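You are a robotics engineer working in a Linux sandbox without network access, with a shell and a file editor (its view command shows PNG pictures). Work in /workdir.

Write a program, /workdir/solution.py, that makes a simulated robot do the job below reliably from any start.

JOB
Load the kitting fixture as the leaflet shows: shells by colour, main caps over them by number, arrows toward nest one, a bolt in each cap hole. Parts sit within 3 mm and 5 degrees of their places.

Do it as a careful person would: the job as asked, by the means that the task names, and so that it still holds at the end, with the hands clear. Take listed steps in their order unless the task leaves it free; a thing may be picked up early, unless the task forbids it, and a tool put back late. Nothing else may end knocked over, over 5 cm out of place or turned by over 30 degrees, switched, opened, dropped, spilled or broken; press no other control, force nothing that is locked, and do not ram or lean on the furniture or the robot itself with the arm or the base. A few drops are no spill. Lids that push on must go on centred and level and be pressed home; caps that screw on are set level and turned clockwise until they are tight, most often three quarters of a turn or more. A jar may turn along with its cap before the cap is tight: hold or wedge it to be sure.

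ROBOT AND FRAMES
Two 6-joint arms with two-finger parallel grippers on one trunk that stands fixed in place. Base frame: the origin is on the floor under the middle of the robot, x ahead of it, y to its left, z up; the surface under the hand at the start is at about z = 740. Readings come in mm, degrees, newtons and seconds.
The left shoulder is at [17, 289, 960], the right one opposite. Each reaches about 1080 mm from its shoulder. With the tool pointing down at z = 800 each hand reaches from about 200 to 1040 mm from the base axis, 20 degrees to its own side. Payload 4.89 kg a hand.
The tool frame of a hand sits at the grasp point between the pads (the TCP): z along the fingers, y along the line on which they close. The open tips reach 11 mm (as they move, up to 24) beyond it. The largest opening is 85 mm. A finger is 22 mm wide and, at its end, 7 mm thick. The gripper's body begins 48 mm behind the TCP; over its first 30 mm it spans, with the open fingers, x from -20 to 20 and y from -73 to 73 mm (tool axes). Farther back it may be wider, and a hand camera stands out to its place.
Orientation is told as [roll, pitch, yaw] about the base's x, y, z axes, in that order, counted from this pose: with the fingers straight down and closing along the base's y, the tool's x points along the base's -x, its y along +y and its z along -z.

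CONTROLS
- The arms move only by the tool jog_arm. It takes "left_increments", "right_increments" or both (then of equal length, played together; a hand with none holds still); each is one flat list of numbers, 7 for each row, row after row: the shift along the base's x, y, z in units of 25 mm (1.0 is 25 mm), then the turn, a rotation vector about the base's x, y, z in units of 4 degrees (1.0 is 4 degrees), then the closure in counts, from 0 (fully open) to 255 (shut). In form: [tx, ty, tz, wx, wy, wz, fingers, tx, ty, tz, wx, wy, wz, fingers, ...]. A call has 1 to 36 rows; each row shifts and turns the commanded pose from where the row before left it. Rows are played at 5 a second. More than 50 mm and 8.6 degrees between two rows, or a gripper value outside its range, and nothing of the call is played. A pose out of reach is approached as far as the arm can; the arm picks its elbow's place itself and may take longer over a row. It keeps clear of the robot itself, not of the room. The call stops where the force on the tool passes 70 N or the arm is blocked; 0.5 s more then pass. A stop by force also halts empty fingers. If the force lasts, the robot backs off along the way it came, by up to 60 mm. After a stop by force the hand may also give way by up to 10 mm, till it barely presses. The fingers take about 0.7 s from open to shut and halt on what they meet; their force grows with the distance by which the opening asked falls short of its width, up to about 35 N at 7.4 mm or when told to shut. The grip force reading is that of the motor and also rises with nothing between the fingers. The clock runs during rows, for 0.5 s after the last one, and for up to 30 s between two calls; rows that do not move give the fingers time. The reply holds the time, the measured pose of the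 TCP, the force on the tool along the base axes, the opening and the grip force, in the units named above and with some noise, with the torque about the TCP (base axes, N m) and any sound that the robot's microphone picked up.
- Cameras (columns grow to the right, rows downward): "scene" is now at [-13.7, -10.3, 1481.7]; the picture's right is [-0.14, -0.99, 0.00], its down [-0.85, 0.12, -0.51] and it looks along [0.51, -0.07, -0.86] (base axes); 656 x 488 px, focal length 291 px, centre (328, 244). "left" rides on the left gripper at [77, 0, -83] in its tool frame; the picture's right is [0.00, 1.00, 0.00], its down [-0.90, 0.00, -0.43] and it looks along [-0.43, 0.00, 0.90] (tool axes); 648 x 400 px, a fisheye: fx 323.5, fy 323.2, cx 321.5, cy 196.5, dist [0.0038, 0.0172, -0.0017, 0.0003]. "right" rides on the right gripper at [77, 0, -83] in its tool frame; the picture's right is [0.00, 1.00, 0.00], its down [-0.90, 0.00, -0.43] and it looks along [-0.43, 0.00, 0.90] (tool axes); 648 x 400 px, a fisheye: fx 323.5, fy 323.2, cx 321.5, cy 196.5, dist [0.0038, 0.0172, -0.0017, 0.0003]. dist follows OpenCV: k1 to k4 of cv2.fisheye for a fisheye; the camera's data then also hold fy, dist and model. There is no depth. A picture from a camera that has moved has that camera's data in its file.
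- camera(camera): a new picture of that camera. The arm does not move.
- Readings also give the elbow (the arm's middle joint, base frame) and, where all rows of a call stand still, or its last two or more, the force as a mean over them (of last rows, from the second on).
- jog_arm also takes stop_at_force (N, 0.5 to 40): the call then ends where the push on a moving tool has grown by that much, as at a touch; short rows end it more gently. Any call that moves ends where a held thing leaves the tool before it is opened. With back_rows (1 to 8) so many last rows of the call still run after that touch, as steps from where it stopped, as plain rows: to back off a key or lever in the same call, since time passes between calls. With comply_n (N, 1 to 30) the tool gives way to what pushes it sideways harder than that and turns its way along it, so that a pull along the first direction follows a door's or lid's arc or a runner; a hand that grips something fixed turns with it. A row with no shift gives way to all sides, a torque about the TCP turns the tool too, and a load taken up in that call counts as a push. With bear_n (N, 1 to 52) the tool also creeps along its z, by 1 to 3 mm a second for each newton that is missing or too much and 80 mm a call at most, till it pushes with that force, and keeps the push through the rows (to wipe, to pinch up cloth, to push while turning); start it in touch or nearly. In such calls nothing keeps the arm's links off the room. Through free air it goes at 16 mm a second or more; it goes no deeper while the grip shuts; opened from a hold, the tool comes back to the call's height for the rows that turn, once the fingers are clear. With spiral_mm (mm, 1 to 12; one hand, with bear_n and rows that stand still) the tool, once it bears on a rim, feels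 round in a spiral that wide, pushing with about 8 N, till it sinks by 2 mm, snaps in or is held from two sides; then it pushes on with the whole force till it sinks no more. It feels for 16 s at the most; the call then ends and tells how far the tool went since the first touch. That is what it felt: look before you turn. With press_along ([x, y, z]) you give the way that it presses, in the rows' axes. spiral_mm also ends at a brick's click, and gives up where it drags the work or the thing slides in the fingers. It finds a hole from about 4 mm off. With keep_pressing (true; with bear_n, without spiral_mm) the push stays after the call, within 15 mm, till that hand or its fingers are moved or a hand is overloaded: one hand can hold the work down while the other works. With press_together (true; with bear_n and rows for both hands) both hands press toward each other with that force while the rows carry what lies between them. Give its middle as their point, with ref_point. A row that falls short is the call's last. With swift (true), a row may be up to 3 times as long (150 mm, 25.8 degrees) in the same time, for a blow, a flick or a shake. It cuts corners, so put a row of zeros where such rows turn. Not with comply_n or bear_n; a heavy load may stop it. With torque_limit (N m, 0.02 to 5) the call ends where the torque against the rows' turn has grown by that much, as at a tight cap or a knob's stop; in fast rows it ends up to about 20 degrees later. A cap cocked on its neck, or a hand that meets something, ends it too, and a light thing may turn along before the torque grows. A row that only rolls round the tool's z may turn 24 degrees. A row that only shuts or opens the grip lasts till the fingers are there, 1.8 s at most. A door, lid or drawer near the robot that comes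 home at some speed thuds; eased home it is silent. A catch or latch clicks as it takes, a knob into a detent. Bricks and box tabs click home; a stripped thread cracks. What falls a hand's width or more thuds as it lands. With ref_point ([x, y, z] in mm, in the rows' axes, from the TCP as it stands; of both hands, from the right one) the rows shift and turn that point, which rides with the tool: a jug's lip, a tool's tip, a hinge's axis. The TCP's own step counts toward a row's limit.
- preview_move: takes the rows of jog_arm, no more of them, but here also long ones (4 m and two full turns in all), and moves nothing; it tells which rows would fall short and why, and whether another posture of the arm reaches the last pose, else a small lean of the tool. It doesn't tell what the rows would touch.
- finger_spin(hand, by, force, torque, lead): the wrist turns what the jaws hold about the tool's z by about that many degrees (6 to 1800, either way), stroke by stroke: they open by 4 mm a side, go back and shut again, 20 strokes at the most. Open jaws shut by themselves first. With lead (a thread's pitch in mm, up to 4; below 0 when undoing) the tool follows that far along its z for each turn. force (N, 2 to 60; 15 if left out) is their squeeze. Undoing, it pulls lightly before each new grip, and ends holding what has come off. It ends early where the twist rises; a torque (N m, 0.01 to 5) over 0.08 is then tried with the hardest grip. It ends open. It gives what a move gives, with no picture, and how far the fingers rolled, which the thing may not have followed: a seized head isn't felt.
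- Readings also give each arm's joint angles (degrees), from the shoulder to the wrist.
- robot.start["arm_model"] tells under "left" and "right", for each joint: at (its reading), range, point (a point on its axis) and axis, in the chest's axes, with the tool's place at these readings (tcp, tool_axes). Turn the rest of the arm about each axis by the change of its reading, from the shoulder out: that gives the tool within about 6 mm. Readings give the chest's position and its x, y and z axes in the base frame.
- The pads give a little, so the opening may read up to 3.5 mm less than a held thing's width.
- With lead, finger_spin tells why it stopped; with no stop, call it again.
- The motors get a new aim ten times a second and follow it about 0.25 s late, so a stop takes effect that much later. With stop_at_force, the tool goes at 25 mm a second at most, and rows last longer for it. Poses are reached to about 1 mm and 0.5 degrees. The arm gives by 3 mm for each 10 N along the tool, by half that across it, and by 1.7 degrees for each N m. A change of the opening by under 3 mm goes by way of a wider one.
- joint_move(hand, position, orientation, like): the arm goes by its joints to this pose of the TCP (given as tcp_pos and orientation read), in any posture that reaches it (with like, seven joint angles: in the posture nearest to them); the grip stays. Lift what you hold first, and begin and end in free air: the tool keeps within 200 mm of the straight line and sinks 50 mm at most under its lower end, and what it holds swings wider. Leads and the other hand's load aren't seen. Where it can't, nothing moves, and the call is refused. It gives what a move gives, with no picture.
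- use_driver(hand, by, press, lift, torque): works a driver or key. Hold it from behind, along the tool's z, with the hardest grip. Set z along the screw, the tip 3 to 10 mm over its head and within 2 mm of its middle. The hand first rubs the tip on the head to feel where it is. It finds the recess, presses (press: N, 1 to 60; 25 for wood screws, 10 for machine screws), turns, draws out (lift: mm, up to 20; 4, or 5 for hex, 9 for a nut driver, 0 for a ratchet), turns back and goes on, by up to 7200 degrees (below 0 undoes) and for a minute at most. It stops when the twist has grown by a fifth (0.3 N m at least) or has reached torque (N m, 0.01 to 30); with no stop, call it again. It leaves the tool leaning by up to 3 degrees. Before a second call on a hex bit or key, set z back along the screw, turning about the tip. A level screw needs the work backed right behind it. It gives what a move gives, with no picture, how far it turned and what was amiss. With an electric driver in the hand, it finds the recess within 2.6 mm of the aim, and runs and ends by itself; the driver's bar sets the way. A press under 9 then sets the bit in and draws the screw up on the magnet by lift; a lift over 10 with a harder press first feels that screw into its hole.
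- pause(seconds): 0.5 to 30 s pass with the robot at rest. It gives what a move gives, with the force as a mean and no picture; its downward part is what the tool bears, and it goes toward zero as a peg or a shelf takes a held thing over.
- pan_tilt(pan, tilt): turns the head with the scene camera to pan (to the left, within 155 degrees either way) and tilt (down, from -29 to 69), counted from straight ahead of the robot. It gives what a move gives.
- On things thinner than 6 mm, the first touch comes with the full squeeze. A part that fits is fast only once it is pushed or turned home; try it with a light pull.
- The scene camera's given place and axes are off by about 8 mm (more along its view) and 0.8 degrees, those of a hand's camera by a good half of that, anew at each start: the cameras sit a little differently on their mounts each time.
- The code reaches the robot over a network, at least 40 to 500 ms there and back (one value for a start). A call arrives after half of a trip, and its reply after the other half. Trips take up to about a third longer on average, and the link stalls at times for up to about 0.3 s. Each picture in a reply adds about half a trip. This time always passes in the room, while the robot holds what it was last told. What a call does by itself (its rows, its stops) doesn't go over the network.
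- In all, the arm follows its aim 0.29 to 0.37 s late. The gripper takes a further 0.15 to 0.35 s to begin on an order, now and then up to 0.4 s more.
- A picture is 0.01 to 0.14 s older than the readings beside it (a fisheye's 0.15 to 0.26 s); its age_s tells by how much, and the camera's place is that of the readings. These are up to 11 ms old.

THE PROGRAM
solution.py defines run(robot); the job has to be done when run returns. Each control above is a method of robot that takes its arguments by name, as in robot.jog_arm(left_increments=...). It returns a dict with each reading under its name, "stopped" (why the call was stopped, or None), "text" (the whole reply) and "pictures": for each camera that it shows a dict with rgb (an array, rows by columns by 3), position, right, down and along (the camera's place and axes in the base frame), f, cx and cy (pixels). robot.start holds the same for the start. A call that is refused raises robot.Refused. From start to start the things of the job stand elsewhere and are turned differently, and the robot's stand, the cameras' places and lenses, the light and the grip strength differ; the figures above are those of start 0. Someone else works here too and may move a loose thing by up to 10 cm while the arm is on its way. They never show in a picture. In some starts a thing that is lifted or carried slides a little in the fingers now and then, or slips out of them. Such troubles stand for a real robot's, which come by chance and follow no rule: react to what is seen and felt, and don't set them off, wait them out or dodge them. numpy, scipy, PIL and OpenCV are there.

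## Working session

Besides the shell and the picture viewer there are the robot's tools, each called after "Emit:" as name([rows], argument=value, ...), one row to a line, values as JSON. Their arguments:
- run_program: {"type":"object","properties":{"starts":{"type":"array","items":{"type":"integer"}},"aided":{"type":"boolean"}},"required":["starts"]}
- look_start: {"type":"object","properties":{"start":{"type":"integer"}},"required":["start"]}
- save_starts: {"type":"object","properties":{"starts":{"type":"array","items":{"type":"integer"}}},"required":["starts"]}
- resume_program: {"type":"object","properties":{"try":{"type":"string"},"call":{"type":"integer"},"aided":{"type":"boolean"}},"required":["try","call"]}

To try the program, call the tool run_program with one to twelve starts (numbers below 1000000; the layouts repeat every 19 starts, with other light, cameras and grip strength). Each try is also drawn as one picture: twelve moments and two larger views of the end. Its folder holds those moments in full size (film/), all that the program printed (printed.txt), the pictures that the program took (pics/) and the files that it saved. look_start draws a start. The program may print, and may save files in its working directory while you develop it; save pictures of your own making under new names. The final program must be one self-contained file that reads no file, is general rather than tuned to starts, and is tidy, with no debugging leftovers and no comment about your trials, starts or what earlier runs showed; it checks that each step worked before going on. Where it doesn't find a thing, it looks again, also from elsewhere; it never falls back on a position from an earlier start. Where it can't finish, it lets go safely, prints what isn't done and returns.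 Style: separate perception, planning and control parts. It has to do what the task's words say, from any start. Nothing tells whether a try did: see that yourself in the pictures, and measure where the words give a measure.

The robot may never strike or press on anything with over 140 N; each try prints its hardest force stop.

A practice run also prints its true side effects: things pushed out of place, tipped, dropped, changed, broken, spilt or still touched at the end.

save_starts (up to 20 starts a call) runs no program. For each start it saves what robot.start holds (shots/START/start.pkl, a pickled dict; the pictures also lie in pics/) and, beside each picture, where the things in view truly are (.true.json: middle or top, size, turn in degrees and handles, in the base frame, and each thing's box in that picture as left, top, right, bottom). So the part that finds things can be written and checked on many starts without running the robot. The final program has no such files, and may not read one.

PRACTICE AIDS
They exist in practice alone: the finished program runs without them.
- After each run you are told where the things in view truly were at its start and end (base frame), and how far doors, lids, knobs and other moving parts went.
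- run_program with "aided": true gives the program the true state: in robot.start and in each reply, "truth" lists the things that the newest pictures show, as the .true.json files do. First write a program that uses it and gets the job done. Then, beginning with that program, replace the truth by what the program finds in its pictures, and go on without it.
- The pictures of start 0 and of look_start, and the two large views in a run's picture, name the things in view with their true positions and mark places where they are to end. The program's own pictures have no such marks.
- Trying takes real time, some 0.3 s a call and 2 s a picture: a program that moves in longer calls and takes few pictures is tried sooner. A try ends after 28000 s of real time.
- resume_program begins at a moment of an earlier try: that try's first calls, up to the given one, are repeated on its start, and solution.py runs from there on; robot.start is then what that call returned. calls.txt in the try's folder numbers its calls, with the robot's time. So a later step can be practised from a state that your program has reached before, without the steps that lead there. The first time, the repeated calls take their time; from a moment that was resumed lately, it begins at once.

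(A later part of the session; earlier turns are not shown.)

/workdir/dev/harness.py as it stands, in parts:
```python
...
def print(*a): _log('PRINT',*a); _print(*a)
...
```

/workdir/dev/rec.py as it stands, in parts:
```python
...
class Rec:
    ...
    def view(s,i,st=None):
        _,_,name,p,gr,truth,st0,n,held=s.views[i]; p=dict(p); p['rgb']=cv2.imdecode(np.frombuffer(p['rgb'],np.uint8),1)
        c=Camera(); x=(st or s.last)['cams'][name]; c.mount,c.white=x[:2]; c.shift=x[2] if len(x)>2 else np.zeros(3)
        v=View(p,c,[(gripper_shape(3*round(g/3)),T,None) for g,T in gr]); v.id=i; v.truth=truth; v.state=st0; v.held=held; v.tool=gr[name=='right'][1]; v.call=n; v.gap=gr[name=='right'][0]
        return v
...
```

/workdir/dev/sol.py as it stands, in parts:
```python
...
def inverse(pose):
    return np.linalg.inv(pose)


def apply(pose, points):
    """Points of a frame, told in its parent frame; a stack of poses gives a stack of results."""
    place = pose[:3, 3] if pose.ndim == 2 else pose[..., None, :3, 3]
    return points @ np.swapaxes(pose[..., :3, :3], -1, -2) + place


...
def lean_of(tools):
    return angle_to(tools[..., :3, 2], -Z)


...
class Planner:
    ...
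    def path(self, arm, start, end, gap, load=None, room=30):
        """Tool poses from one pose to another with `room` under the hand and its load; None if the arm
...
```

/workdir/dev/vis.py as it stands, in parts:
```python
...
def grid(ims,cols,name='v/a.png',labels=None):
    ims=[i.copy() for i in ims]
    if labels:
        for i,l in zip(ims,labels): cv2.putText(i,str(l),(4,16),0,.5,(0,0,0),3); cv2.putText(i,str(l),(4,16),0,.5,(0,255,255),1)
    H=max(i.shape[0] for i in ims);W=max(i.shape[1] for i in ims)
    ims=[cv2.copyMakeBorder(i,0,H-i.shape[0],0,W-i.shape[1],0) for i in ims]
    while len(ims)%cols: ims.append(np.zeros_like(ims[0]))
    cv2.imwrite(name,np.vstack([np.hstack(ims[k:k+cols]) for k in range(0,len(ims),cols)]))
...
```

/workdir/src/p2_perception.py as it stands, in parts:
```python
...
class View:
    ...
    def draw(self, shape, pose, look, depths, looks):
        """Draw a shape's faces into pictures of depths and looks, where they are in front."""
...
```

```bash
cd /workdir && cat dev/harness.py dev/rec.py dev/vis.py dev/h3.py dev/h4.py dev/h5.py dev/sub.py dev/build.py; ls runs
```

```text
# ---- development harness: logs everything to log.txt and rec.pkl
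import pickle as _pk, time as _tm, traceback as _tb
np.set_printoptions(precision=1,suppress=True,linewidth=200)
_G=globals(); _LOG=[None]; _REC=[None]; _JOB=[None]; _VID=[0]; _TRUTH=[None]; _DEPTH=[0]
def _log(*a):
    j=_JOB[0]; _LOG[0].write('%6.1f '%(j.rig.readings['clock'] if j else 0)+' '.join(str(x) for x in a)+'\n'); _LOG[0].flush()
def _rec(*x): _pk.dump(x,_REC[0]); _REC[0].flush()
def _p6(T): return np.r_[T[:3,3],turn_of(T[:3,:3])]
def _tl(T): return np.r_[T[:3,3],lean_of(T),heading(-T[:3,0])]
def _kind(p): return {SHELL:'shell',CAP:'cap',BOLT:'bolt'}[p.kind]
def _state(w): return dict(parts=[(_kind(p),p.label,p.pose) for p in w.parts],fixed={k:v[1] for k,v in w.fixed.items()},colours=w.colours,digits=w.digits,bench=getattr(w,'_b',None),cams={k:(c.mount,c.white,c.shift) for k,c in _JOB[0].rig.cameras.items()})
def _err(part,T):
    tr=_TRUTH[0]
    if not tr: return ''
    m=apply(T,part.shape.middle); c=[t for t in tr if _kind(part) in t['name']]
    if not c: return ''
    t=min(c,key=lambda t:np.linalg.norm(m-t['centre'])); d=m-t['centre']
    return 'TRUE d=%s yaw=%s tilt=%s'%(d,t['yaw'],t['tilt']) if np.linalg.norm(d)<25 else ''
class _Robot:
    def __init__(s,r): s.r=r; s.start=r.start; s.Refused=r.Refused; s.n=0
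    def __getattr__(s,name):
        def f(**k):
            x=getattr(s.r,name)(**k); s.n+=1
            if name=='camera': _TRUTH[0]=x.get('truth'); s.pic=x['pictures'][k['camera']]
            if (x.get('stopped') and 'as was asked' not in x['stopped']) or x.get('heard') or any('out of reach' in q for q in x):
                h=_JOB[0].hand.side; _log('   !call',s.n,name,(x.get('stopped') or '')[:80].replace('the force on the tool changed by as much as was ask','touch'),x.get('heard'),[q for q in x if 'out of' in q],x.get(h+'_tcp_pos'),'F',x.get(h+'_wrist_force'),'gap',x.get(h+'_finger_gap'))
            if name=='preview_move' and 'fall short' in x['text']: _log('   preview:',x['text'][:230].replace('\n',' '))
            return x
        return f
def _wrap(owner,name,after):
    f=owner[name] if isinstance(owner,dict) else getattr(owner,name)
    def g(*a,**k):
        t=_tm.process_time(); r=f(*a,**k); after(r,_tm.process_time()-t,*a,**k); return r
    if isinstance(owner,dict): owner[name]=g
    else: setattr(owner,name,g)
def _pic(v,t,rig,name):
    v.id=_VID[0]; _VID[0]+=1; p=dict(rig.robot.pic); p['rgb']=cv2.imencode('.png',np.asarray(p['rgb']))[1].tobytes()
    j=_JOB[0]
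    _rec('view',v.id,name,p,[(h.gap,h.tool) for h in rig.hands.values()],_TRUTH[0],_state(j.world),rig.robot.n,(j.world.parts.index(j.in_hand),j.held) if j.in_hand else None)
_wrap(Rig,'picture',_pic)
_wrap(World,'set_bench',lambda r,t,w,c:setattr(w,'_b',c))
def _sg(s): return 'None' if s is None else '%s s%.2f a%.2f e%.2f n%d'%(_p6(s.pose),s.suits,s.adds,s.traced,s.area)
def _seen(name):
    def after(r,t,views,world,part,*a):
        vs=views if isinstance(views,list) else [views]; x=''
        if name=='find_in_hand': x='slide %s'%_p6(inverse(a[0])@r.pose@inverse(a[1]))
        if name=='track': x='d %s'%np.r_[apply(r.pose,part.shape.middle)-apply(a[0],part.shape.middle),turn_of(r.pose[:3,:3]@a[0][:3,:3].T)]
        _log('  ',name,part,[v.id for v in vs],_sg(r),x,_err(part,r.pose) if r else '','%.1fs'%t)
        _rec('call',name,[v.id for v in vs],_state(world),world.parts.index(part),a,r and r.pose,r and (r.suits,r.adds,r.area))
    _wrap(_G,name,after)
for _n in ('track','find_in_hand','find_upright','find_fallen'): _seen(_n)
_wrap(_G,'calibrate',lambda r,t,v,w:_log('calibrate',len(v),_p6(r[0]),'share %.2f'%r[1],[np.r_[c.mount,c.shift].round(2).tolist() for c in list(_JOB[0].rig.cameras.values())[:2]],'%.1fs'%t))
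_wrap(_G,'refine_fixed',lambda r,t,v,w,n:_log('fixed',n,_p6(inverse(w.fixture)@w.fixed[n][1])))
_wrap(_G,'find_bench',lambda r,t,v,w:_log('bench',(r[[0,2]]-w.fixture[:2,3]).ravel()))
_wrap(_G,'read_cap',lambda r,t,v,w,p:_log('   read_cap',[x.id for x in v],'flip' if apart(p,r[0])[1]>90 else '',r[1].round(2).tolist()))
_wrap(Job,'choose_transfer',lambda r,t,j,p:_log('transfer',p,'call',j.rig.robot.n,r and (r.arm.side,str(_tl(r.pick)),int(r.width),int(r.opening)),'%.1fs'%t))
_wrap(Job,'choose_release',lambda r,t,j,p:_log('   release',_p6(inverse(j.world.fixture)@r[0].seat),'tool',_tl(r[0].tool(j.held)),'fall %.1f'%r[0].fall,'n',len(r[1]),'%.1fs'%t))
_wrap(Hand,'feel_to',lambda r,t,h,p,f:_log('   feel',h.tool[:3,3]-p[:3,3],'F',h.rig.readings[h.side+'_wrist_force']))
_wrap(Hand,'settle_at',lambda r,t,h,p,*a:_log('   settle',h.tool[:3,3]-p[:3,3]))
_wrap(Hand,'close_on',lambda r,t,h,w:_log('   close',w,h.gap,'misreading',_p6(_JOB[0].misreading),h.rig.readings[h.side+'_grasp_force'],'call',h.rig.robot.n))
_lose=Part.lose
def _l(s,near=None):
    c=_tb.extract_stack()[-2].name; _lose(s,near)
    if c!='pick_up' or _JOB[0].in_hand is not s: _log('   LOST',s,'in',c,s.last_seen)
Part.lose=_l
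_print=print
def print(*a): _log('PRINT',*a); _print(*a)
def _begin(robot):
    _LOG[0]=open('log.txt','w'); _REC[0]=open('rec.pkl','wb'); _JOB[0]=Job(_Robot(robot)); return _JOB[0]
def _end(j):
    _rec('end',_state(j.world)); _print('clock',j.rig.readings['clock'],'calls',j.rig.robot.n,'pics',_VID[0],'cpu',round(_tm.process_time()))
def run(robot):
    j=_begin(robot)
    try: j.run()
    except Exception: _log(_tb.format_exc()); _print(_tb.format_exc()[-700:])
    _end(j)
import sys,pickle; sys.path.insert(0,'/workdir/dev')
import numpy as np, cv2
from sol import *
import sol as S, vis
np.set_printoptions(precision=2,suppress=True,linewidth=200)
KIND={'shell':SHELL,'cap':CAP,'bolt':BOLT}
from functools import cache
@cache
def shape_of(kind,label): return shell_shape(label) if kind=='shell' else cap_shape() if kind=='cap' else bolt_shape()
@cache
def fixed_shape(k,cols): return fixture_shape(list(cols) if cols and None not in cols else [TINTED]*5) if k=='fixture' else rack_shape() if k=='rack' else leaflet_shape()
class Rec:
    def __init__(s,name):
        s.name=name; s.views={}; s.calls=[]; s.end=None
        f=open(f'/workdir/runs/{name}/rec.pkl','rb')
        while True:
            try: x=pickle.load(f)
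            except Exception: break
            if x[0]=='view': s.views[x[1]]=x
            elif x[0]=='call': s.calls.append(x)
            else: s.end=x[1]
        s.last=s.views[max(s.views)][6]
    def world(s,st):
        w=World(); w.colours,w.digits=st['colours'],st['digits']
        w.fixed={k:(fixed_shape(k,tuple(w.colours)),T,ANY if k=='leaflet' else None) for k,T in st['fixed'].items()}
        for k,l,T in st['parts']:
            p=Part(KIND[k],shape_of(k,l if k=='shell' else None),l); p.pose=T; w.parts.append(p)
        if st['bench'] is not None: w.set_bench(st['bench'])
        return w
    def view(s,i,st=None):
        _,_,name,p,gr,truth,st0,n,held=s.views[i]; p=dict(p); p['rgb']=cv2.imdecode(np.frombuffer(p['rgb'],np.uint8),1)
        c=Camera(); x=(st or s.last)['cams'][name]; c.mount,c.white=x[:2]; c.shift=x[2] if len(x)>2 else np.zeros(3)
        v=View(p,c,[(gripper_shape(3*round(g/3)),T,None) for g,T in gr]); v.id=i; v.truth=truth; v.state=st0; v.held=held; v.tool=gr[name=='right'][1]; v.call=n; v.gap=gr[name=='right'][0]
        return v
    def call(s,name,vid,k=0):
        c=[c for c in s.calls if c[1]==name and vid in c[2]][k]
        return s.unpack(c)
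    def unpack(s,c):
        w=s.world(c[3]); return [s.view(i) for i in c[2]],w,w.parts[c[4]],c[5],c[6]
def plain(v,scale=1): return vis.draw(v,[],None,scale)
if __name__=='__main__':
    r=Rec(sys.argv[1]); ids=[int(a) for a in sys.argv[2:]]
    vis.grid([plain(r.view(i)) for i in ids],3 if len(ids)>4 else 2,labels=ids)
import numpy as np, cv2, sol as S
def draw(view,items,crop=None,scale=3,gamma=.7,base=None,edges=True):
    """items: (shape,pose,colour)"""
    im=(255*(view.rgb/255)**gamma).astype(np.uint8)[:,:,::-1] if base is None else base
    if crop is not None:
        uv=view.project(S.apply(items[0][1],items[0][0].middle)); W,H=crop
        M=np.float32([[scale,0,W/2-uv[0]*scale],[0,scale,H/2-uv[1]*scale]])
    else:
        W,H=int(view.width*scale),int(view.height*scale); M=np.float32([[scale,0,(scale-1)/2],[0,scale,(scale-1)/2]])
    out=cv2.warpAffine(np.ascontiguousarray(im),M,(W,H),flags=cv2.INTER_CUBIC)
    for sh,T,col in items:
        e=S.Edges(view,sh,T,2)
        if not len(e.points): continue
        uv=view.project(S.apply(T,e.points))@M[:,:2].T+M[:,2]
        for p in uv: cv2.circle(out,(int(p[0]*16),int(p[1]*16)),10,col,-1,cv2.LINE_AA,4)
    return out
def grid(ims,cols,name='v/a.png',labels=None):
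    ims=[i.copy() for i in ims]
    if labels:
        for i,l in zip(ims,labels): cv2.putText(i,str(l),(4,16),0,.5,(0,0,0),3); cv2.putText(i,str(l),(4,16),0,.5,(0,255,255),1)
    H=max(i.shape[0] for i in ims);W=max(i.shape[1] for i in ims)
    ims=[cv2.copyMakeBorder(i,0,H-i.shape[0],0,W-i.shape[1],0) for i in ims]
    while len(ims)%cols: ims.append(np.zeros_like(ims[0]))
    cv2.imwrite(name,np.vstack([np.hstack(ims[k:k+cols]) for k in range(0,len(ims),cols)]))
PAL=np.array([(0,0,255),(0,200,0),(255,0,0),(0,255,255),(0,0,0),(255,255,255),(120,190,230),(0,0,0),(90,90,90),(200,100,200),(110,150,110)],float)
def classes(view):
    s=view.suits[:11].copy(); s[S.TINTED]=0; s[S.METAL]*=.6; s[S.GREY]*=.9; s[S.WHITE]*=.9
    return PAL[s.argmax(0)].astype(np.uint8)
def unexpl(view):
    im=(255*(view.rgb/255)**.7)[:,:,::-1]; u=(1-view.explained)[...,None]/.7
    return (im*(1-.7*u)+np.array([255,0,255])*.7*u).astype(np.uint8)
from rec import *
def err(p,T,v):
    m=apply(T,p.shape.middle); k={SHELL:'shell',CAP:'cap',BOLT:'bolt'}[p.kind]
    c=[t for t in v.truth or [] if k in t['name'] and np.linalg.norm(m-t['centre'])<20]
    return m-c[0]['centre'] if c else ''
for n in sys.argv[2:]:
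  r=Rec(n)
  for c in r.calls:
    if c[1]=='find_upright': continue
    vs,w,p,a,T=r.unpack(c)
    if sys.argv[1] not in str(p): continue
    s=getattr(S,c[1])(vs[0] if c[1]=='find_in_hand' else vs,w,p,*a)
    print(c[1],c[2],p,s and '%s s%.2f a%.2f e%.2f'%(np.r_[s.pose[:3,3],turn_of(s.pose[:3,:3])].round(1),s.suits,s.adds,s.traced),s and err(p,s.pose,vs[-1]))
from rec import *
r=Rec('013_start5'); ims=[]
def true(v,T):
    m=apply(T,46.5*Z); t=min((t for t in v.truth if 'bolt' in t['name']),key=lambda t:np.linalg.norm(m-t['centre'])); return frame(np.array(t['centre'])-46.5*Z)
for name,vid in (('track',92),('track',93),('find_in_hand',94),('find_in_hand',95)):
    vs,w,p,a,T=r.call(name,vid); v=vs[0]; prepare(vs,w,p)
    ims.append(vis.draw(v,[(p.shape,true(v,T),(0,255,0)),(p.shape,T,(0,0,255))],(480,800),5,gamma=.5))
vis.grid(ims,4)
from rec import *
import collections
KN={SHELL:'shell',CAP:'cap',BOLT:'bolt'}
for n in sys.argv[1:]:
  r=Rec(n); D=collections.defaultdict(list)
  print(n,'F',r.last['fixed']['fixture'][:2,3])
  for c in r.calls:
    if c[1] not in('track','find_in_hand') or len(c[2])!=1: continue
    vs,w,p,a,T=r.unpack(c); v=vs[0]
    t=[t for t in v.truth or [] if KN[p.kind] in t['name'] and np.linalg.norm(apply(T,p.shape.middle)-t['centre'])<10]
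    if not t: continue
    s=getattr(S,c[1])(v if c[1]=='find_in_hand' else vs,w,p,*a); m=apply(s.pose,p.shape.middle); d=np.linalg.norm(m-v.pose[:3,3])
    D[r.views[v.id][2],KN[p.kind],c[1] if c[1]!='track' else 'near' if d<135 else 'far'].append(np.r_[(m-t[0]['centre'])@v.tool[:3,:3],s.traced])
  for k in sorted(D): print('  ',k,len(D[k]),np.mean(D[k],0),np.std(D[k],0)[:3])
def sub(f,*pairs):
    s=open(f).read()
    for a,b in pairs:
        assert s.count(a)==1,(a,s.count(a)); s=s.replace(a,b)
    open(f,'w').write(s)
def cut(f,start,end,new):
    s=open(f).read(); assert s.count(start)==1,(start,s.count(start)); a=s.index(start); b=s.index(end,a+1) if end else len(s)
    open(f,'w').write(s[:a]+new+s[b:])
import sys,glob
src=''.join(open(f).read() for f in sorted(glob.glob('/workdir/src/p*.py'))).rstrip()+'\n'
open('/workdir/dev/sol.py','w').write(src)
if len(sys.argv)>1:
    extra=''.join('\n\n'+open(f).read() for f in sys.argv[1:] if f!='final')
    open('/workdir/solution.py','w').write(src+extra)
002_start0
003_start0
004_start0
005_start0
006_start0
007_start0
008_start0
009_start1
009_start2
009_start3
009_start4
009_start5
009_start6
010_start0
011_start0
011_start3
011_start5
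012_start0
012_start3
012_start5
013_start0
013_start3
013_start5
```

```bash
cd /workdir && awk '/transfer bolt/{f=1} f' runs/013_start5/log.txt | cut -c1-230 | head -90
```

```text
 479.1 transfer bolt call 294 ('right', '[ 414.6 -367.7  842.7    0.   -30. ]', 18, 38) 1.6s
 483.4    track bolt [76] [ 413.5 -367.1  747.9   -1.1   -0.3   -1.9] s0.73 a0.25 e0.56 n1413 d [-1.4  1.5 -0.2 -1.1 -0.3 -1.9] TRUE d=[-1.8  0.8  0.3] yaw=-90.0 tilt=0 0.1s
 485.6    settle [-0.4  0.3 -0.4]
 488.0    feel [-1.  -0.2 -0.1] F [-0.7, 0.3, -0.2]
 488.0    track bolt [77] [ 415.1 -367.5  747.8   -1.     0.1   -0.1] s0.75 a0.29 e0.49 n3320 d [ 2.  -0.5 -0.   0.1  0.5 -0.1] TRUE d=[0.2 0.4 0.3] yaw=-90.0 tilt=0 0.1s
 490.9    close 18 21.1 misreading [-3.   2.  -5.1  2.6  4.1 -0. ] 20.1 call 301
 490.9    release [ 42.9 186.6  34.    0.    0.   30. ] tool [624.2 137.3 868.6   0.6   0.1] fall 0.0 n 110 0.1s
 500.5    find_in_hand bolt [78] [521.  245.4 743.6   1.1   1.9  26.9] s0.67 a0.34 e0.70 n3152 slide [-1.8  0.5  5.4 -0.2 -2.5 -0. ] TRUE d=[ 4.7 -0.1 -7.9] yaw=-61.0 tilt=1 0.1s
 500.5    release [ 42.9 186.6  34.    0.    0.   30. ] tool [622.6 136.9 874.1   1.9   0.1] fall 0.0 n 26 0.1s
 505.2    find_in_hand bolt [79] [623.2 136.5 830.5   1.8   6.3  29.9] s0.68 a0.29 e0.68 n3108 slide [-2.1 -0.3  2.  -0.2  1.5 -0. ] TRUE d=[  5.4   0.4 -10.3] yaw=-58.0 tilt=3 0.1s
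 505.2    track cap 1 [79] [584.2 136.8 774.3  -0.5   0.4   0.1] s0.93 a0.35 e0.83 n8954 d [ 0.1 -0.1  0.  -0.  -0.1  0. ] TRUE d=[-0.6  0.1  0.2] yaw=-90.0 tilt=0 0.1s
 507.2    settle [ 0.1 -0.3  0.4]
 508.8    feel [ 0.5  0.1 43.7] F [-0.6, -0.4, 0.7]
 527.5    feel [ 0.7  0.4 40.6] F [-0.3, 1.5, 0.0]
 527.5    release [ 42.9 186.6  34.    0.    0.   30. ] tool [620.6 137.2 876.1   0.5   0. ] fall 0.0 n 2 0.1s
 529.2    find_in_hand bolt [80] [621.8 135.6 834.2   0.3   6.3  30.2] s0.69 a0.24 e0.67 n3272 slide [-0.7  0.4 -3.4  1.3  1.1 -0.2] TRUE d=[  4.8   0.7 -10.5] yaw=-56.0 tilt=3 0.1s
 529.2    release [ 42.9 186.6  34.    0.    0.   30. ] tool [619.9 136.8 872.8   1.1  -0.1] fall 0.0 n 2 0.1s
 531.4    find_in_hand bolt [81] [620.8 137.4 835.3   1.8   6.3  30.3] s0.71 a0.22 e0.72 n3385 slide [ 0.3  0.4 -0.9  0.4  2.  -0.1] TRUE d=[ 3.   0.4 -9.5] yaw=-56.0 tilt=1 0.1s
 531.4    track cap 1 [81] [583.9 136.7 774.2  -0.4   0.4   0.1] s0.93 a0.37 e0.85 n9148 d [-0.1 -0.2  0.   0.  -0.1  0.1] TRUE d=[-0.8 -0.1  0.2] yaw=-90.0 tilt=0 0.1s
 533.5    settle [-0.1  0.1  0.1]
 535.0    feel [-0.   0.6 44.7] F [-0.1, 0.5, 0.5]
 553.7    feel [-1.8 -0.5 40.8] F [0.7, -0.8, 0.1]
 553.7    release [ 42.9 186.6  34.    0.    0.   30. ] tool [620.2 136.4 871.9   3.   -0.2] fall 0.0 n 2 0.1s
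 555.4    find_in_hand bolt [82] [606.2 137.4 834.3   5.2  16.7  29.8] s0.70 a0.13 e0.53 n3624 slide [-7.6 -0.1  0.1 -0.4 12.2  0.1] TRUE d=[ -1.    0.9 -13.3] yaw=-57.0 tilt=1 0.1s
 555.4    release [ 42.9 186.6  34.    0.    0.   30. ] tool [612.8 136.5 870.   15.   -0.4] fall 0.0 n 6 0.1s
 558.0    find_in_hand bolt [83] [635.2 137.4 843.8  -0.8  -4.8  30. ] s0.71 a-0.14 e0.61 n3555 slide [ 5.  -0.2 -1.8 -0.3 -9.5  0.1] TRUE d=[ 5.3  1.  -9.9] yaw=-57.0 tilt=13 0.1s
 558.0    track cap 1 [83] [583.7 136.9 774.2  -0.5   0.5   0. ] s0.94 a0.35 e0.84 n10324 d [-0.4 -0.1  0.  -0.  -0.  -0. ] TRUE d=[-1.1  0.1  0.2] yaw=-90.0 tilt=0 0.1s
 562.9    settle [-0.3 -0.3 -0.1]
 564.6    feel [-0.8 -0.1 39.6] F [0.5, 0.2, 0.6]
 583.3    feel [ 2.8 -3.3 37. ] F [-1.0, -0.4, 0.9]
 583.3    release [ 42.9 186.6  34.    0.    0.   30. ] tool [612.8 136.5 870.   15.   -0.4] fall 0.0 n 2 0.1s
 585.2    find_in_hand bolt [84] [630.3 134.2 838.2   0.7  -0.6  29.5] s0.74 a-0.09 e0.65 n3853 slide [ 2.9 -0.5 -6.9 -0.8 -5.3  0.2] TRUE d=[ 4.   0.5 -9.3] yaw=-57.0 tilt=10 0.1s
 585.2    release [ 42.9 186.6  34.    0.    0.   30. ] tool [612.8 136.5 870.   15.   -0.4] fall 0.0 n 2 0.1s
 587.5    find_in_hand bolt [85] [629.6 138.5 838.    1.   -1.3  30.1] s0.74 a-0.08 e0.64 n3824 slide [ 3.2 -0.5 -6.8 -0.8 -5.8  0.2] TRUE d=[ 4.8  0.4 -9.5] yaw=-57.0 tilt=10 0.1s
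 587.5    track cap 1 [85] [583.9 136.9 774.3  -0.5   0.4   0.1] s0.94 a0.36 e0.83 n11099 d [-0.2  0.   0.   0.  -0.1  0. ] TRUE d=[-0.9  0.2  0.2] yaw=-90.0 tilt=0 0.1s
 593.8    settle [-0.5  0.1 -0.1]
 595.6    feel [-0.6 -0.2 36.3] F [-2.2, 0.1, 0.4]
 595.6    !call 346 jog_arm stopped in row 2 (right hand): it sank and bears again, or is held from two side None [] [614.9, 133.3, 883.9] F [1.6, 0.0, 0.3] gap 20.2
 610.6    feel [ 2.4 -2.8 12.7] F [0.9, 1.3, -1.9]
 614.6    track bolt [86] [625.2 138.3 774.    2.2  -0.   30.3] s0.78 a0.22 e0.50 n1357 d [-1.6 -0.8 -0.   2.1  0.5  0.2] TRUE d=[-2.4  0.6  0.5] yaw=-44.0 tilt=0 0.1s
 614.6 transfer bolt call 352 ('right', '[ 469.6 -367.6  842.7    0.   -30. ]', 18, 38) 1.5s
 622.0    track bolt [87] [ 470.6 -368.   747.7   -1.7   -1.4    2.4] s0.77 a0.30 e0.55 n1406 d [-0.2  1.  -0.3 -1.7 -1.4  2.4] TRUE d=[-0.5  0.3  0.2] yaw=-73.0 tilt=0 0.1s
 624.1    settle [0.7 0.2 0.1]
 626.5    feel [ 0.6  0.7 -0.1] F [0.8, -0.5, 0.4]
 626.5    track bolt [88] [ 471.5 -367.9  747.7   -1.2   -1.    -0.6] s0.76 a0.29 e0.47 n3347 d [ 1.2 -0.2 -0.   0.5  0.4 -0.6] TRUE d=[0.6 0.1 0.2] yaw=-73.0 tilt=0 0.1s
 629.4    close 18 20.2 misreading [-5.8  3.4 -5.   3.5  5.9 -0.1] 19.8 call 359
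 629.4    release [43.2 93.3 34.   0.   0.  30. ] tool [626.3  44.1 868.6   0.5   0.1] fall 0.0 n 72 0.2s
 635.5    find_in_hand bolt [89] [477.2  -5.  763.3   1.9   7.3  26.2] s0.64 a0.20 e0.62 n3609 slide [-0.6  0.5  0.4  0.1  1.  -0. ] TRUE d=[-0.7  0.9 -5.6] yaw=-47.0 tilt=1 0.2s
 635.5    release [43.2 93.3 34.   0.   0.  30. ] tool [625.7  43.6 869.    1.5   0. ] fall 0.0 n 23 0.1s
 639.7    find_in_hand bolt [90] [622.4  43.6 832.2   1.7   6.5  29.8] s0.70 a0.06 e0.74 n3527 slide [-0.7 -0.2  1.   0.1 -0.5 -0. ] TRUE d=[ 0.8  0.6 -6.6] yaw=-43.0 tilt=1 0.2s
 639.7    track cap 2 [90] [584.2  43.7 774.4  -0.    0.6  -0.2] s0.94 a0.38 e0.84 n9918 d [-0.  -0.4  0.  -0.  -0.1 -0. ] TRUE d=[-0.5 -0.2  0.4] yaw=-90.0 tilt=0 0.1s
 641.9    settle [-0.1 -0.2 -0. ]
 645.3    feel [-0.2 -0.   0.2] F [1.4, 0.7, -0.2]
 649.3    track bolt [91] [628.   43.3 774.   -0.9  -0.9  30.6] s0.81 a0.25 e0.63 n1279 d [-0.6  0.2 -0.  -0.6 -1.1  0.5] TRUE d=[-2.  -0.2  0.5] yaw=-43.0 tilt=0 0.1s
 649.3 transfer bolt call 372 ('right', '[ 524.6 -367.6  842.7    0.   -30. ]', 18, 38) 1.0s
 655.8    track bolt [92] [ 524.7 -367.5  747.8   -1.4   -0.9   -0.1] s0.75 a0.28 e0.55 n1403 d [-0.7  1.2 -0.2 -1.4 -0.9 -0.1] TRUE d=[-1.   0.7  0.3] yaw=-56.0 tilt=0 0.1s
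 658.0    settle [ 0.5 -0.1 -0.4]
 660.4    feel [0.3 0.3 0.2] F [0.6, 0.4, 0.8]
 660.4    track bolt [93] [ 525.9 -367.4  747.8   -0.8   -0.4    0.3] s0.75 a0.28 e0.49 n3335 d [ 1.6 -0.4  0.   0.7  0.5  0.3] TRUE d=[0.6 0.2 0.3] yaw=-56.0 tilt=0 0.1s
 663.2    close 18 20.6 misreading [-5.2  3.1 -5.3  3.4  5.6 -0. ] 19.2 call 379
 663.2    release [42.9 -0.7 34.   0.   0.  30. ] tool [625.4 -50.  868.9   0.8   0.1] fall 0.0 n 75 0.2s
 669.6    find_in_hand bolt [94] [475.3  -2.7 761.3   2.8   6.7  26.4] s0.64 a0.22 e0.65 n3538 slide [-0.9  0.4  0.9 -0.4  0.7  0. ] TRUE d=[ 0.1  0.3 -6.5] yaw=-29.0 tilt=1 0.2s
 669.6    release [42.9 -0.7 34.   0.   0.  30. ] tool [624.5 -50.4 869.7   1.5   0.1] fall 0.0 n 23 0.1s
 674.0    find_in_hand bolt [95] [622.3 -50.9 832.2   1.8   6.2  30. ] s0.70 a-0.11 e0.70 n3470 slide [-0.9 -0.2  1.  -0.3 -0.4  0. ] TRUE d=[ 1.5  1.  -7.6] yaw=-26.0 tilt=0 0.2s
 674.0    track cap 3 [95] [584.  -49.8 774.3   0.2   0.7  -0.1] s0.94 a0.37 e0.82 n9655 d [-0.1  0.1  0.   0.  -0.1 -0.1] TRUE d=[-0.6  0.1  0.2] yaw=-90.0 tilt=0 0.1s
 678.9    settle [ 0.3 -0.2  0.2]
 682.4    feel [0.3 0.2 0.5] F [1.1, -0.1, -0.8]
 686.4    track bolt [96] [627.  -50.9 774.   -0.8   0.3  29.7] s0.78 a0.19 e0.39 n1326 d [-0.5 -0.2 -0.  -0.9  0.1 -0.4] TRUE d=[-1.   0.8  0.5] yaw=-26.0 tilt=0 0.1s
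 686.4 transfer bolt call 394 ('right', '[ 579.6 -367.5  842.7    0.   -30. ]', 18, 38) 1.5s
 692.9    track bolt [97] [ 578.9 -367.   747.9   -1.3   -0.7   -1. ] s0.73 a0.25 e0.60 n1416 d [-1.3  1.6 -0.2 -1.3 -0.7 -1. ] TRUE d=[-1.7  1.   0.3] yaw=-39.0 tilt=0 0.1s
 695.0    settle [0.5 0.3 0.6]
 697.4    feel [ 0.4 -0.2 -1.1] F [0.1, 0.5, 0.7]
 697.4    track bolt [98] [ 580.7 -367.4  747.8   -0.9   -0.3   -0.5] s0.74 a0.27 e0.47 n3373 d [ 2.2 -0.7  0.   0.4  0.4 -0.5] TRUE d=[0.5 0.3 0.3] yaw=-39.0 tilt=0 0.1s
 700.4    close 18 20.2 misreading [-4.7  3.  -5.   3.3  5.3 -0. ] 20.0 call 401
 700.4    release [ 42.9 -92.8  34.    0.    0.   30. ] tool [ 625.4 -142.1  867.6    0.6    0.1] fall 0.0 n 30 0.1s
 703.6    find_in_hand bolt [99] [ 597.1 -297.7  819.7    1.1    1.9   15.3] s0.67 a0.35 e0.68 n3296 slide [-1.6 -0.1  3.7 -0.5 -3.8  0. ] TRUE d=[ 4.7 -1.3 -8.8] yaw=-23.0 tilt=1 0.1s
 703.6    release [ 42.9 -92.8  34.    0.    0.   30. ] tool [ 624.  -141.9  871.4    3.3    0.1] fall 0.0 n 21 0.1s
 707.2    find_in_hand bolt [100] [ 622.2 -141.4  830.8    2.     6.6   30.1] s0.70 a-0.16 e0.67 n3220 slide [-1.1  0.6  1.5  0.1  0.2 -0. ] TRUE d=[  5.7   0.4 -11.1] yaw=-9.0 tilt=5 0.2s
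 707.2    track cap 4 [100] [ 584.4 -142.   774.4   -0.     0.5   -0.2] s0.92 a0.36 e0.86 n9120 d [ 0.1 -0.1  0.   0.  -0.   0. ] TRUE d=[-0.3 -0.   0.3] yaw=-90.0 tilt=0 0.1s
 710.8    settle [-0.2  0.1 -0.5]
 712.3    feel [ 0.2  0.8 45.3] F [0.0, 0.7, 0.3]
 731.0    feel [ 1.   1.1 41.5] F [-0.4, -1.1, 2.0]
 731.0    release [ 42.9 -92.8  34.    0.    0.   30. ] tool [ 624.  -141.9  871.4    3.3    0.1] fall 0.0 n 2 0.1s
 732.7    find_in_hand bolt [101] [ 614.3 -139.6  838.6    6.4   20.2   29.7] s0.80 a-0.07 e0.47 n3595 slide [-17.9   0.   -3.5  -0.8  14.9   0.1] TRUE d=[ 8.   0.7 -9. ] yaw=-11.0 tilt=5 0.1s
 732.7    release [ 42.9 -92.8  34.    0.    0.   30. ] tool [ 624.  -141.9  871.4    3.3    0.1] fall 0.0 n 2 0.1s
 734.9    find_in_hand bolt [102] [ 635.8 -142.4  836.2    2.1    7.7   29.8] s0.80 a-0.08 e0.37 n3248 slide [-16.    0.2  -4.9   0.2   1.3  -0.1] TRUE d=[20.2 -0.4 -8.8] yaw=-11.0 tilt=6 0.1s
 734.9    track cap 4 [102] [ 584.5 -142.1  774.4   -0.     0.5   -0.2] s0.92 a0.36 e0.83 n9143 d [ 0.1 -0.1  0.   0.  -0.   0. ] TRUE d=[-0.3 -0.   0.3] yaw=-90.0 tilt=0 0.1s
 737.0    settle [-0.2  0.2  0. ]
 738.7    feel [-0.  -0.1 41.4] F [1.1, 1.3, 1.1]
 757.3    feel [ 4.9  1.1 36.8] F [0.1, -0.5, -0.6]
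```

```bash
cd /workdir && python - <<'E'
import sys; sys.path.insert(0,'dev')
from rec import *
for n in ('013_start5','013_start0','013_start3'):
    r=Rec(n); print(n)
    for c in r.calls:
        if c[1]=='find_in_hand' and c[3]['parts'][c[4]][0]=='bolt':
            x=r.views[c[2][0]]; tool=c[5][0]
            ts=[t for t in x[5] or [] if 'bolt' in t['name']]
            if not ts: continue
            t=min(ts,key=lambda t:np.linalg.norm(np.array(t['centre'])-apply(tool,50*Z)))
            print(c[2],x[4][x[2]=='right'][0],apply(inverse(tool),np.array(t['centre'],float)).round(1),t['tilt'],t['yaw'],t.get('size'), 'lean',lean_of(tool).round(1))
E
```

```text
013_start5
[78] 20.5 [-2.4  0.6 50.7] 1 -61.0 [21.0, 21.0, 93.0] lean 0.8
[79] 20.5 [-1.7  0.2 50.7] 3 -58.0 [21.0, 21.0, 93.0] lean 2.2
[80] 20.5 [-2.2 -1.1 47.1] 3 -56.0 [21.0, 21.0, 93.0] lean 0.8
[81] 20.5 [-1.9 -0.4 47.4] 1 -56.0 [21.0, 21.0, 93.0] lean 1.6
[82] 20.5 [-1.8 -0.4 43.5] 1 -57.0 [21.0, 21.0, 93.0] lean 2.8
[83] 20.5 [-2.  -0.7 43.2] 13 -57.0 [21.0, 21.0, 93.0] lean 15.1
[84] 20.2 [-1.1 -0.1 39.5] 10 -57.0 [21.0, 21.0, 93.0] lean 14.9
[85] 20.2 [-0.6  0.2 39.2] 10 -57.0 [21.0, 21.0, 93.0] lean 15.0
[89] 20.2 [-0.4 -0.5 48.3] 1 -47.0 [21.0, 21.0, 93.0] lean 0.9
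[90] 20.2 [-0.1 -0.5 48.2] 1 -43.0 [21.0, 21.0, 93.0] lean 1.2
[94] 20.6 [-0.9  0.5 48.4] 1 -29.0 [21.0, 21.0, 93.0] lean 0.9
[95] 20.6 [-0.9 -0.3 48.3] 0 -26.0 [21.0, 21.0, 93.0] lean 1.4
[99] 20.2 [-1.5  0.3 47.1] 1 -23.0 [21.0, 21.0, 93.0] lean 1.0
[100] 20.2 [-0.9  0.4 46.8] 5 -9.0 [21.0, 21.0, 93.0] lean 3.5
[101] 20.2 [-1.2  0.4 43.6] 5 -11.0 [21.0, 21.0, 93.0] lean 3.0
[102] 20.2 [-0.4  0.6 43.7] 6 -11.0 [21.0, 21.0, 93.0] lean 3.5
[103] 20.2 [ 1.8  1.2 39.4] 11 -11.0 [21.0, 21.0, 93.0] lean 3.4
[104] 20.2 [ 2.8  0.8 38.6] 11 -11.0 [21.0, 21.0, 93.0] lean 3.1
[105] 20.0 [ 1.   0.2 36.9] 9 -11.0 [21.0, 21.0, 93.0] lean 3.4
[106] 20.0 [ 0.7  0.3 37.2] 9 -12.0 [21.0, 21.0, 93.0] lean 3.2
013_start0
[78] 20.3 [ 2.1  1.6 54.4] 2 -40.0 [21.0, 21.0, 93.0] lean 0.4
[79] 20.3 [ 2.   0.8 54.8] 3 -34.0 [21.0, 21.0, 93.0] lean 3.2
[83] 20.3 [ 0.8  0.7 49.6] 2 -19.0 [21.0, 21.0, 93.0] lean 0.4
[84] 20.3 [ 0.2  0.2 49.6] 2 -12.0 [21.0, 21.0, 93.0] lean 0.8
[88] 20.5 [ 0.5 -0.1 49.7] 0 6.0 [21.0, 21.0, 93.0] lean 0.9
[89] 20.5 [ 0.7 -0.1 49.6] 1 14.0 [21.0, 21.0, 93.0] lean 0.2
[93] 20.2 [ 0.7  0.7 47.9] 1 -21.0 [21.0, 21.0, 93.0] lean 0.6
[94] 20.2 [ 0.6  1.2 47.8] 1 -9.0 [21.0, 21.0, 93.0] lean 0.3
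[106] 20.6 [ 1.8  0.  47.6] 3 -21.0 [21.0, 21.0, 93.0] lean 2.1
[107] 20.6 [ 1.1 -0.7 47.8] 0 -21.0 [21.0, 21.0, 93.0] lean 0.8
[111] 20.5 [ 0.5 -0.4 47.9] 1 47.0 [21.0, 21.0, 93.0] lean 0.4
[112] 20.5 [-0.1 -0.1 46.8] 3 55.0 [21.0, 21.0, 93.0] lean 2.5
[113] 20.5 [ 0.2 -0.5 46.8] 3 56.0 [21.0, 21.0, 93.0] lean 2.0
[114] 20.5 [ 0.3 -0.4 46.9] 3 56.0 [21.0, 21.0, 93.0] lean 2.0
[115] 20.5 [ 1.4 -0.8 46.1] 3 56.0 [21.0, 21.0, 93.0] lean 0.9
[116] 20.5 [ 0.3  0.  45.8] 1 56.0 [21.0, 21.0, 93.0] lean 2.0
[117] 20.5 [ 2.  -0.5 45.5] 2 56.0 [21.0, 21.0, 93.0] lean 3.3
[118] 20.5 [ 2.1 -0.3 45.4] 1 56.0 [21.0, 21.0, 93.0] lean 3.7
013_start3
[78] 20.7 [-0.6  0.4 48.5] 2 -36.0 [21.0, 21.0, 93.0] lean 0.2
[79] 20.5 [-1.5  0.8 48.6] 5 -30.0 [21.0, 21.0, 93.0] lean 3.9
[83] 20.8 [-1.6  1.6 48.7] 2 -45.0 [21.0, 21.0, 93.0] lean 0.5
[84] 20.8 [-1.4  1.  48.2] 4 -43.0 [21.0, 21.0, 93.0] lean 2.8
[85] 20.8 [-1.7  1.3 47.9] 4 -41.0 [21.0, 21.0, 93.0] lean 2.9
[86] 20.8 [-1.1  1.  47.7] 4 -41.0 [21.0, 21.0, 93.0] lean 2.6
[87] 20.8 [-1.1  1.1 47.5] 3 -39.0 [21.0, 21.0, 93.0] lean 2.5
[88] 20.8 [-1.2  1.5 47.1] 3 -39.0 [21.0, 21.0, 93.0] lean 2.5
[89] 20.4 [-0.2  0.7 46.6] 5 -37.0 [21.0, 21.0, 93.0] lean 2.5
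[90] 20.4 [-0.2  1.2 46.6] 4 -37.0 [21.0, 21.0, 93.0] lean 1.7
```

```bash
cd /workdir && cat > dev/i1.py <<'E'
from rec import *
ims=[]
for n,ids in (('013_start0',(77,78,83,84)),('013_start3',(77,78,83,84))):
    r=Rec(n)
    for i in ids:
        v=r.view(i); im=vis.draw(v,[],None,1,gamma=.5)
        ims.append(cv2.resize(im[185:385,275:370],None,fx=2.5,fy=2.5,interpolation=cv2.INTER_CUBIC))
r=Rec('013_start5')
for i in (77,78,79,82,83,84,103,105):
    v=r.view(i); im=vis.draw(v,[],None,1,gamma=.5)
    ims.append(cv2.resize(im[185:385,275:370],None,fx=2.5,fy=2.5,interpolation=cv2.INTER_CUBIC))
vis.grid(ims,8)
E
python dev/i1.py
```

```text
(no output)
```

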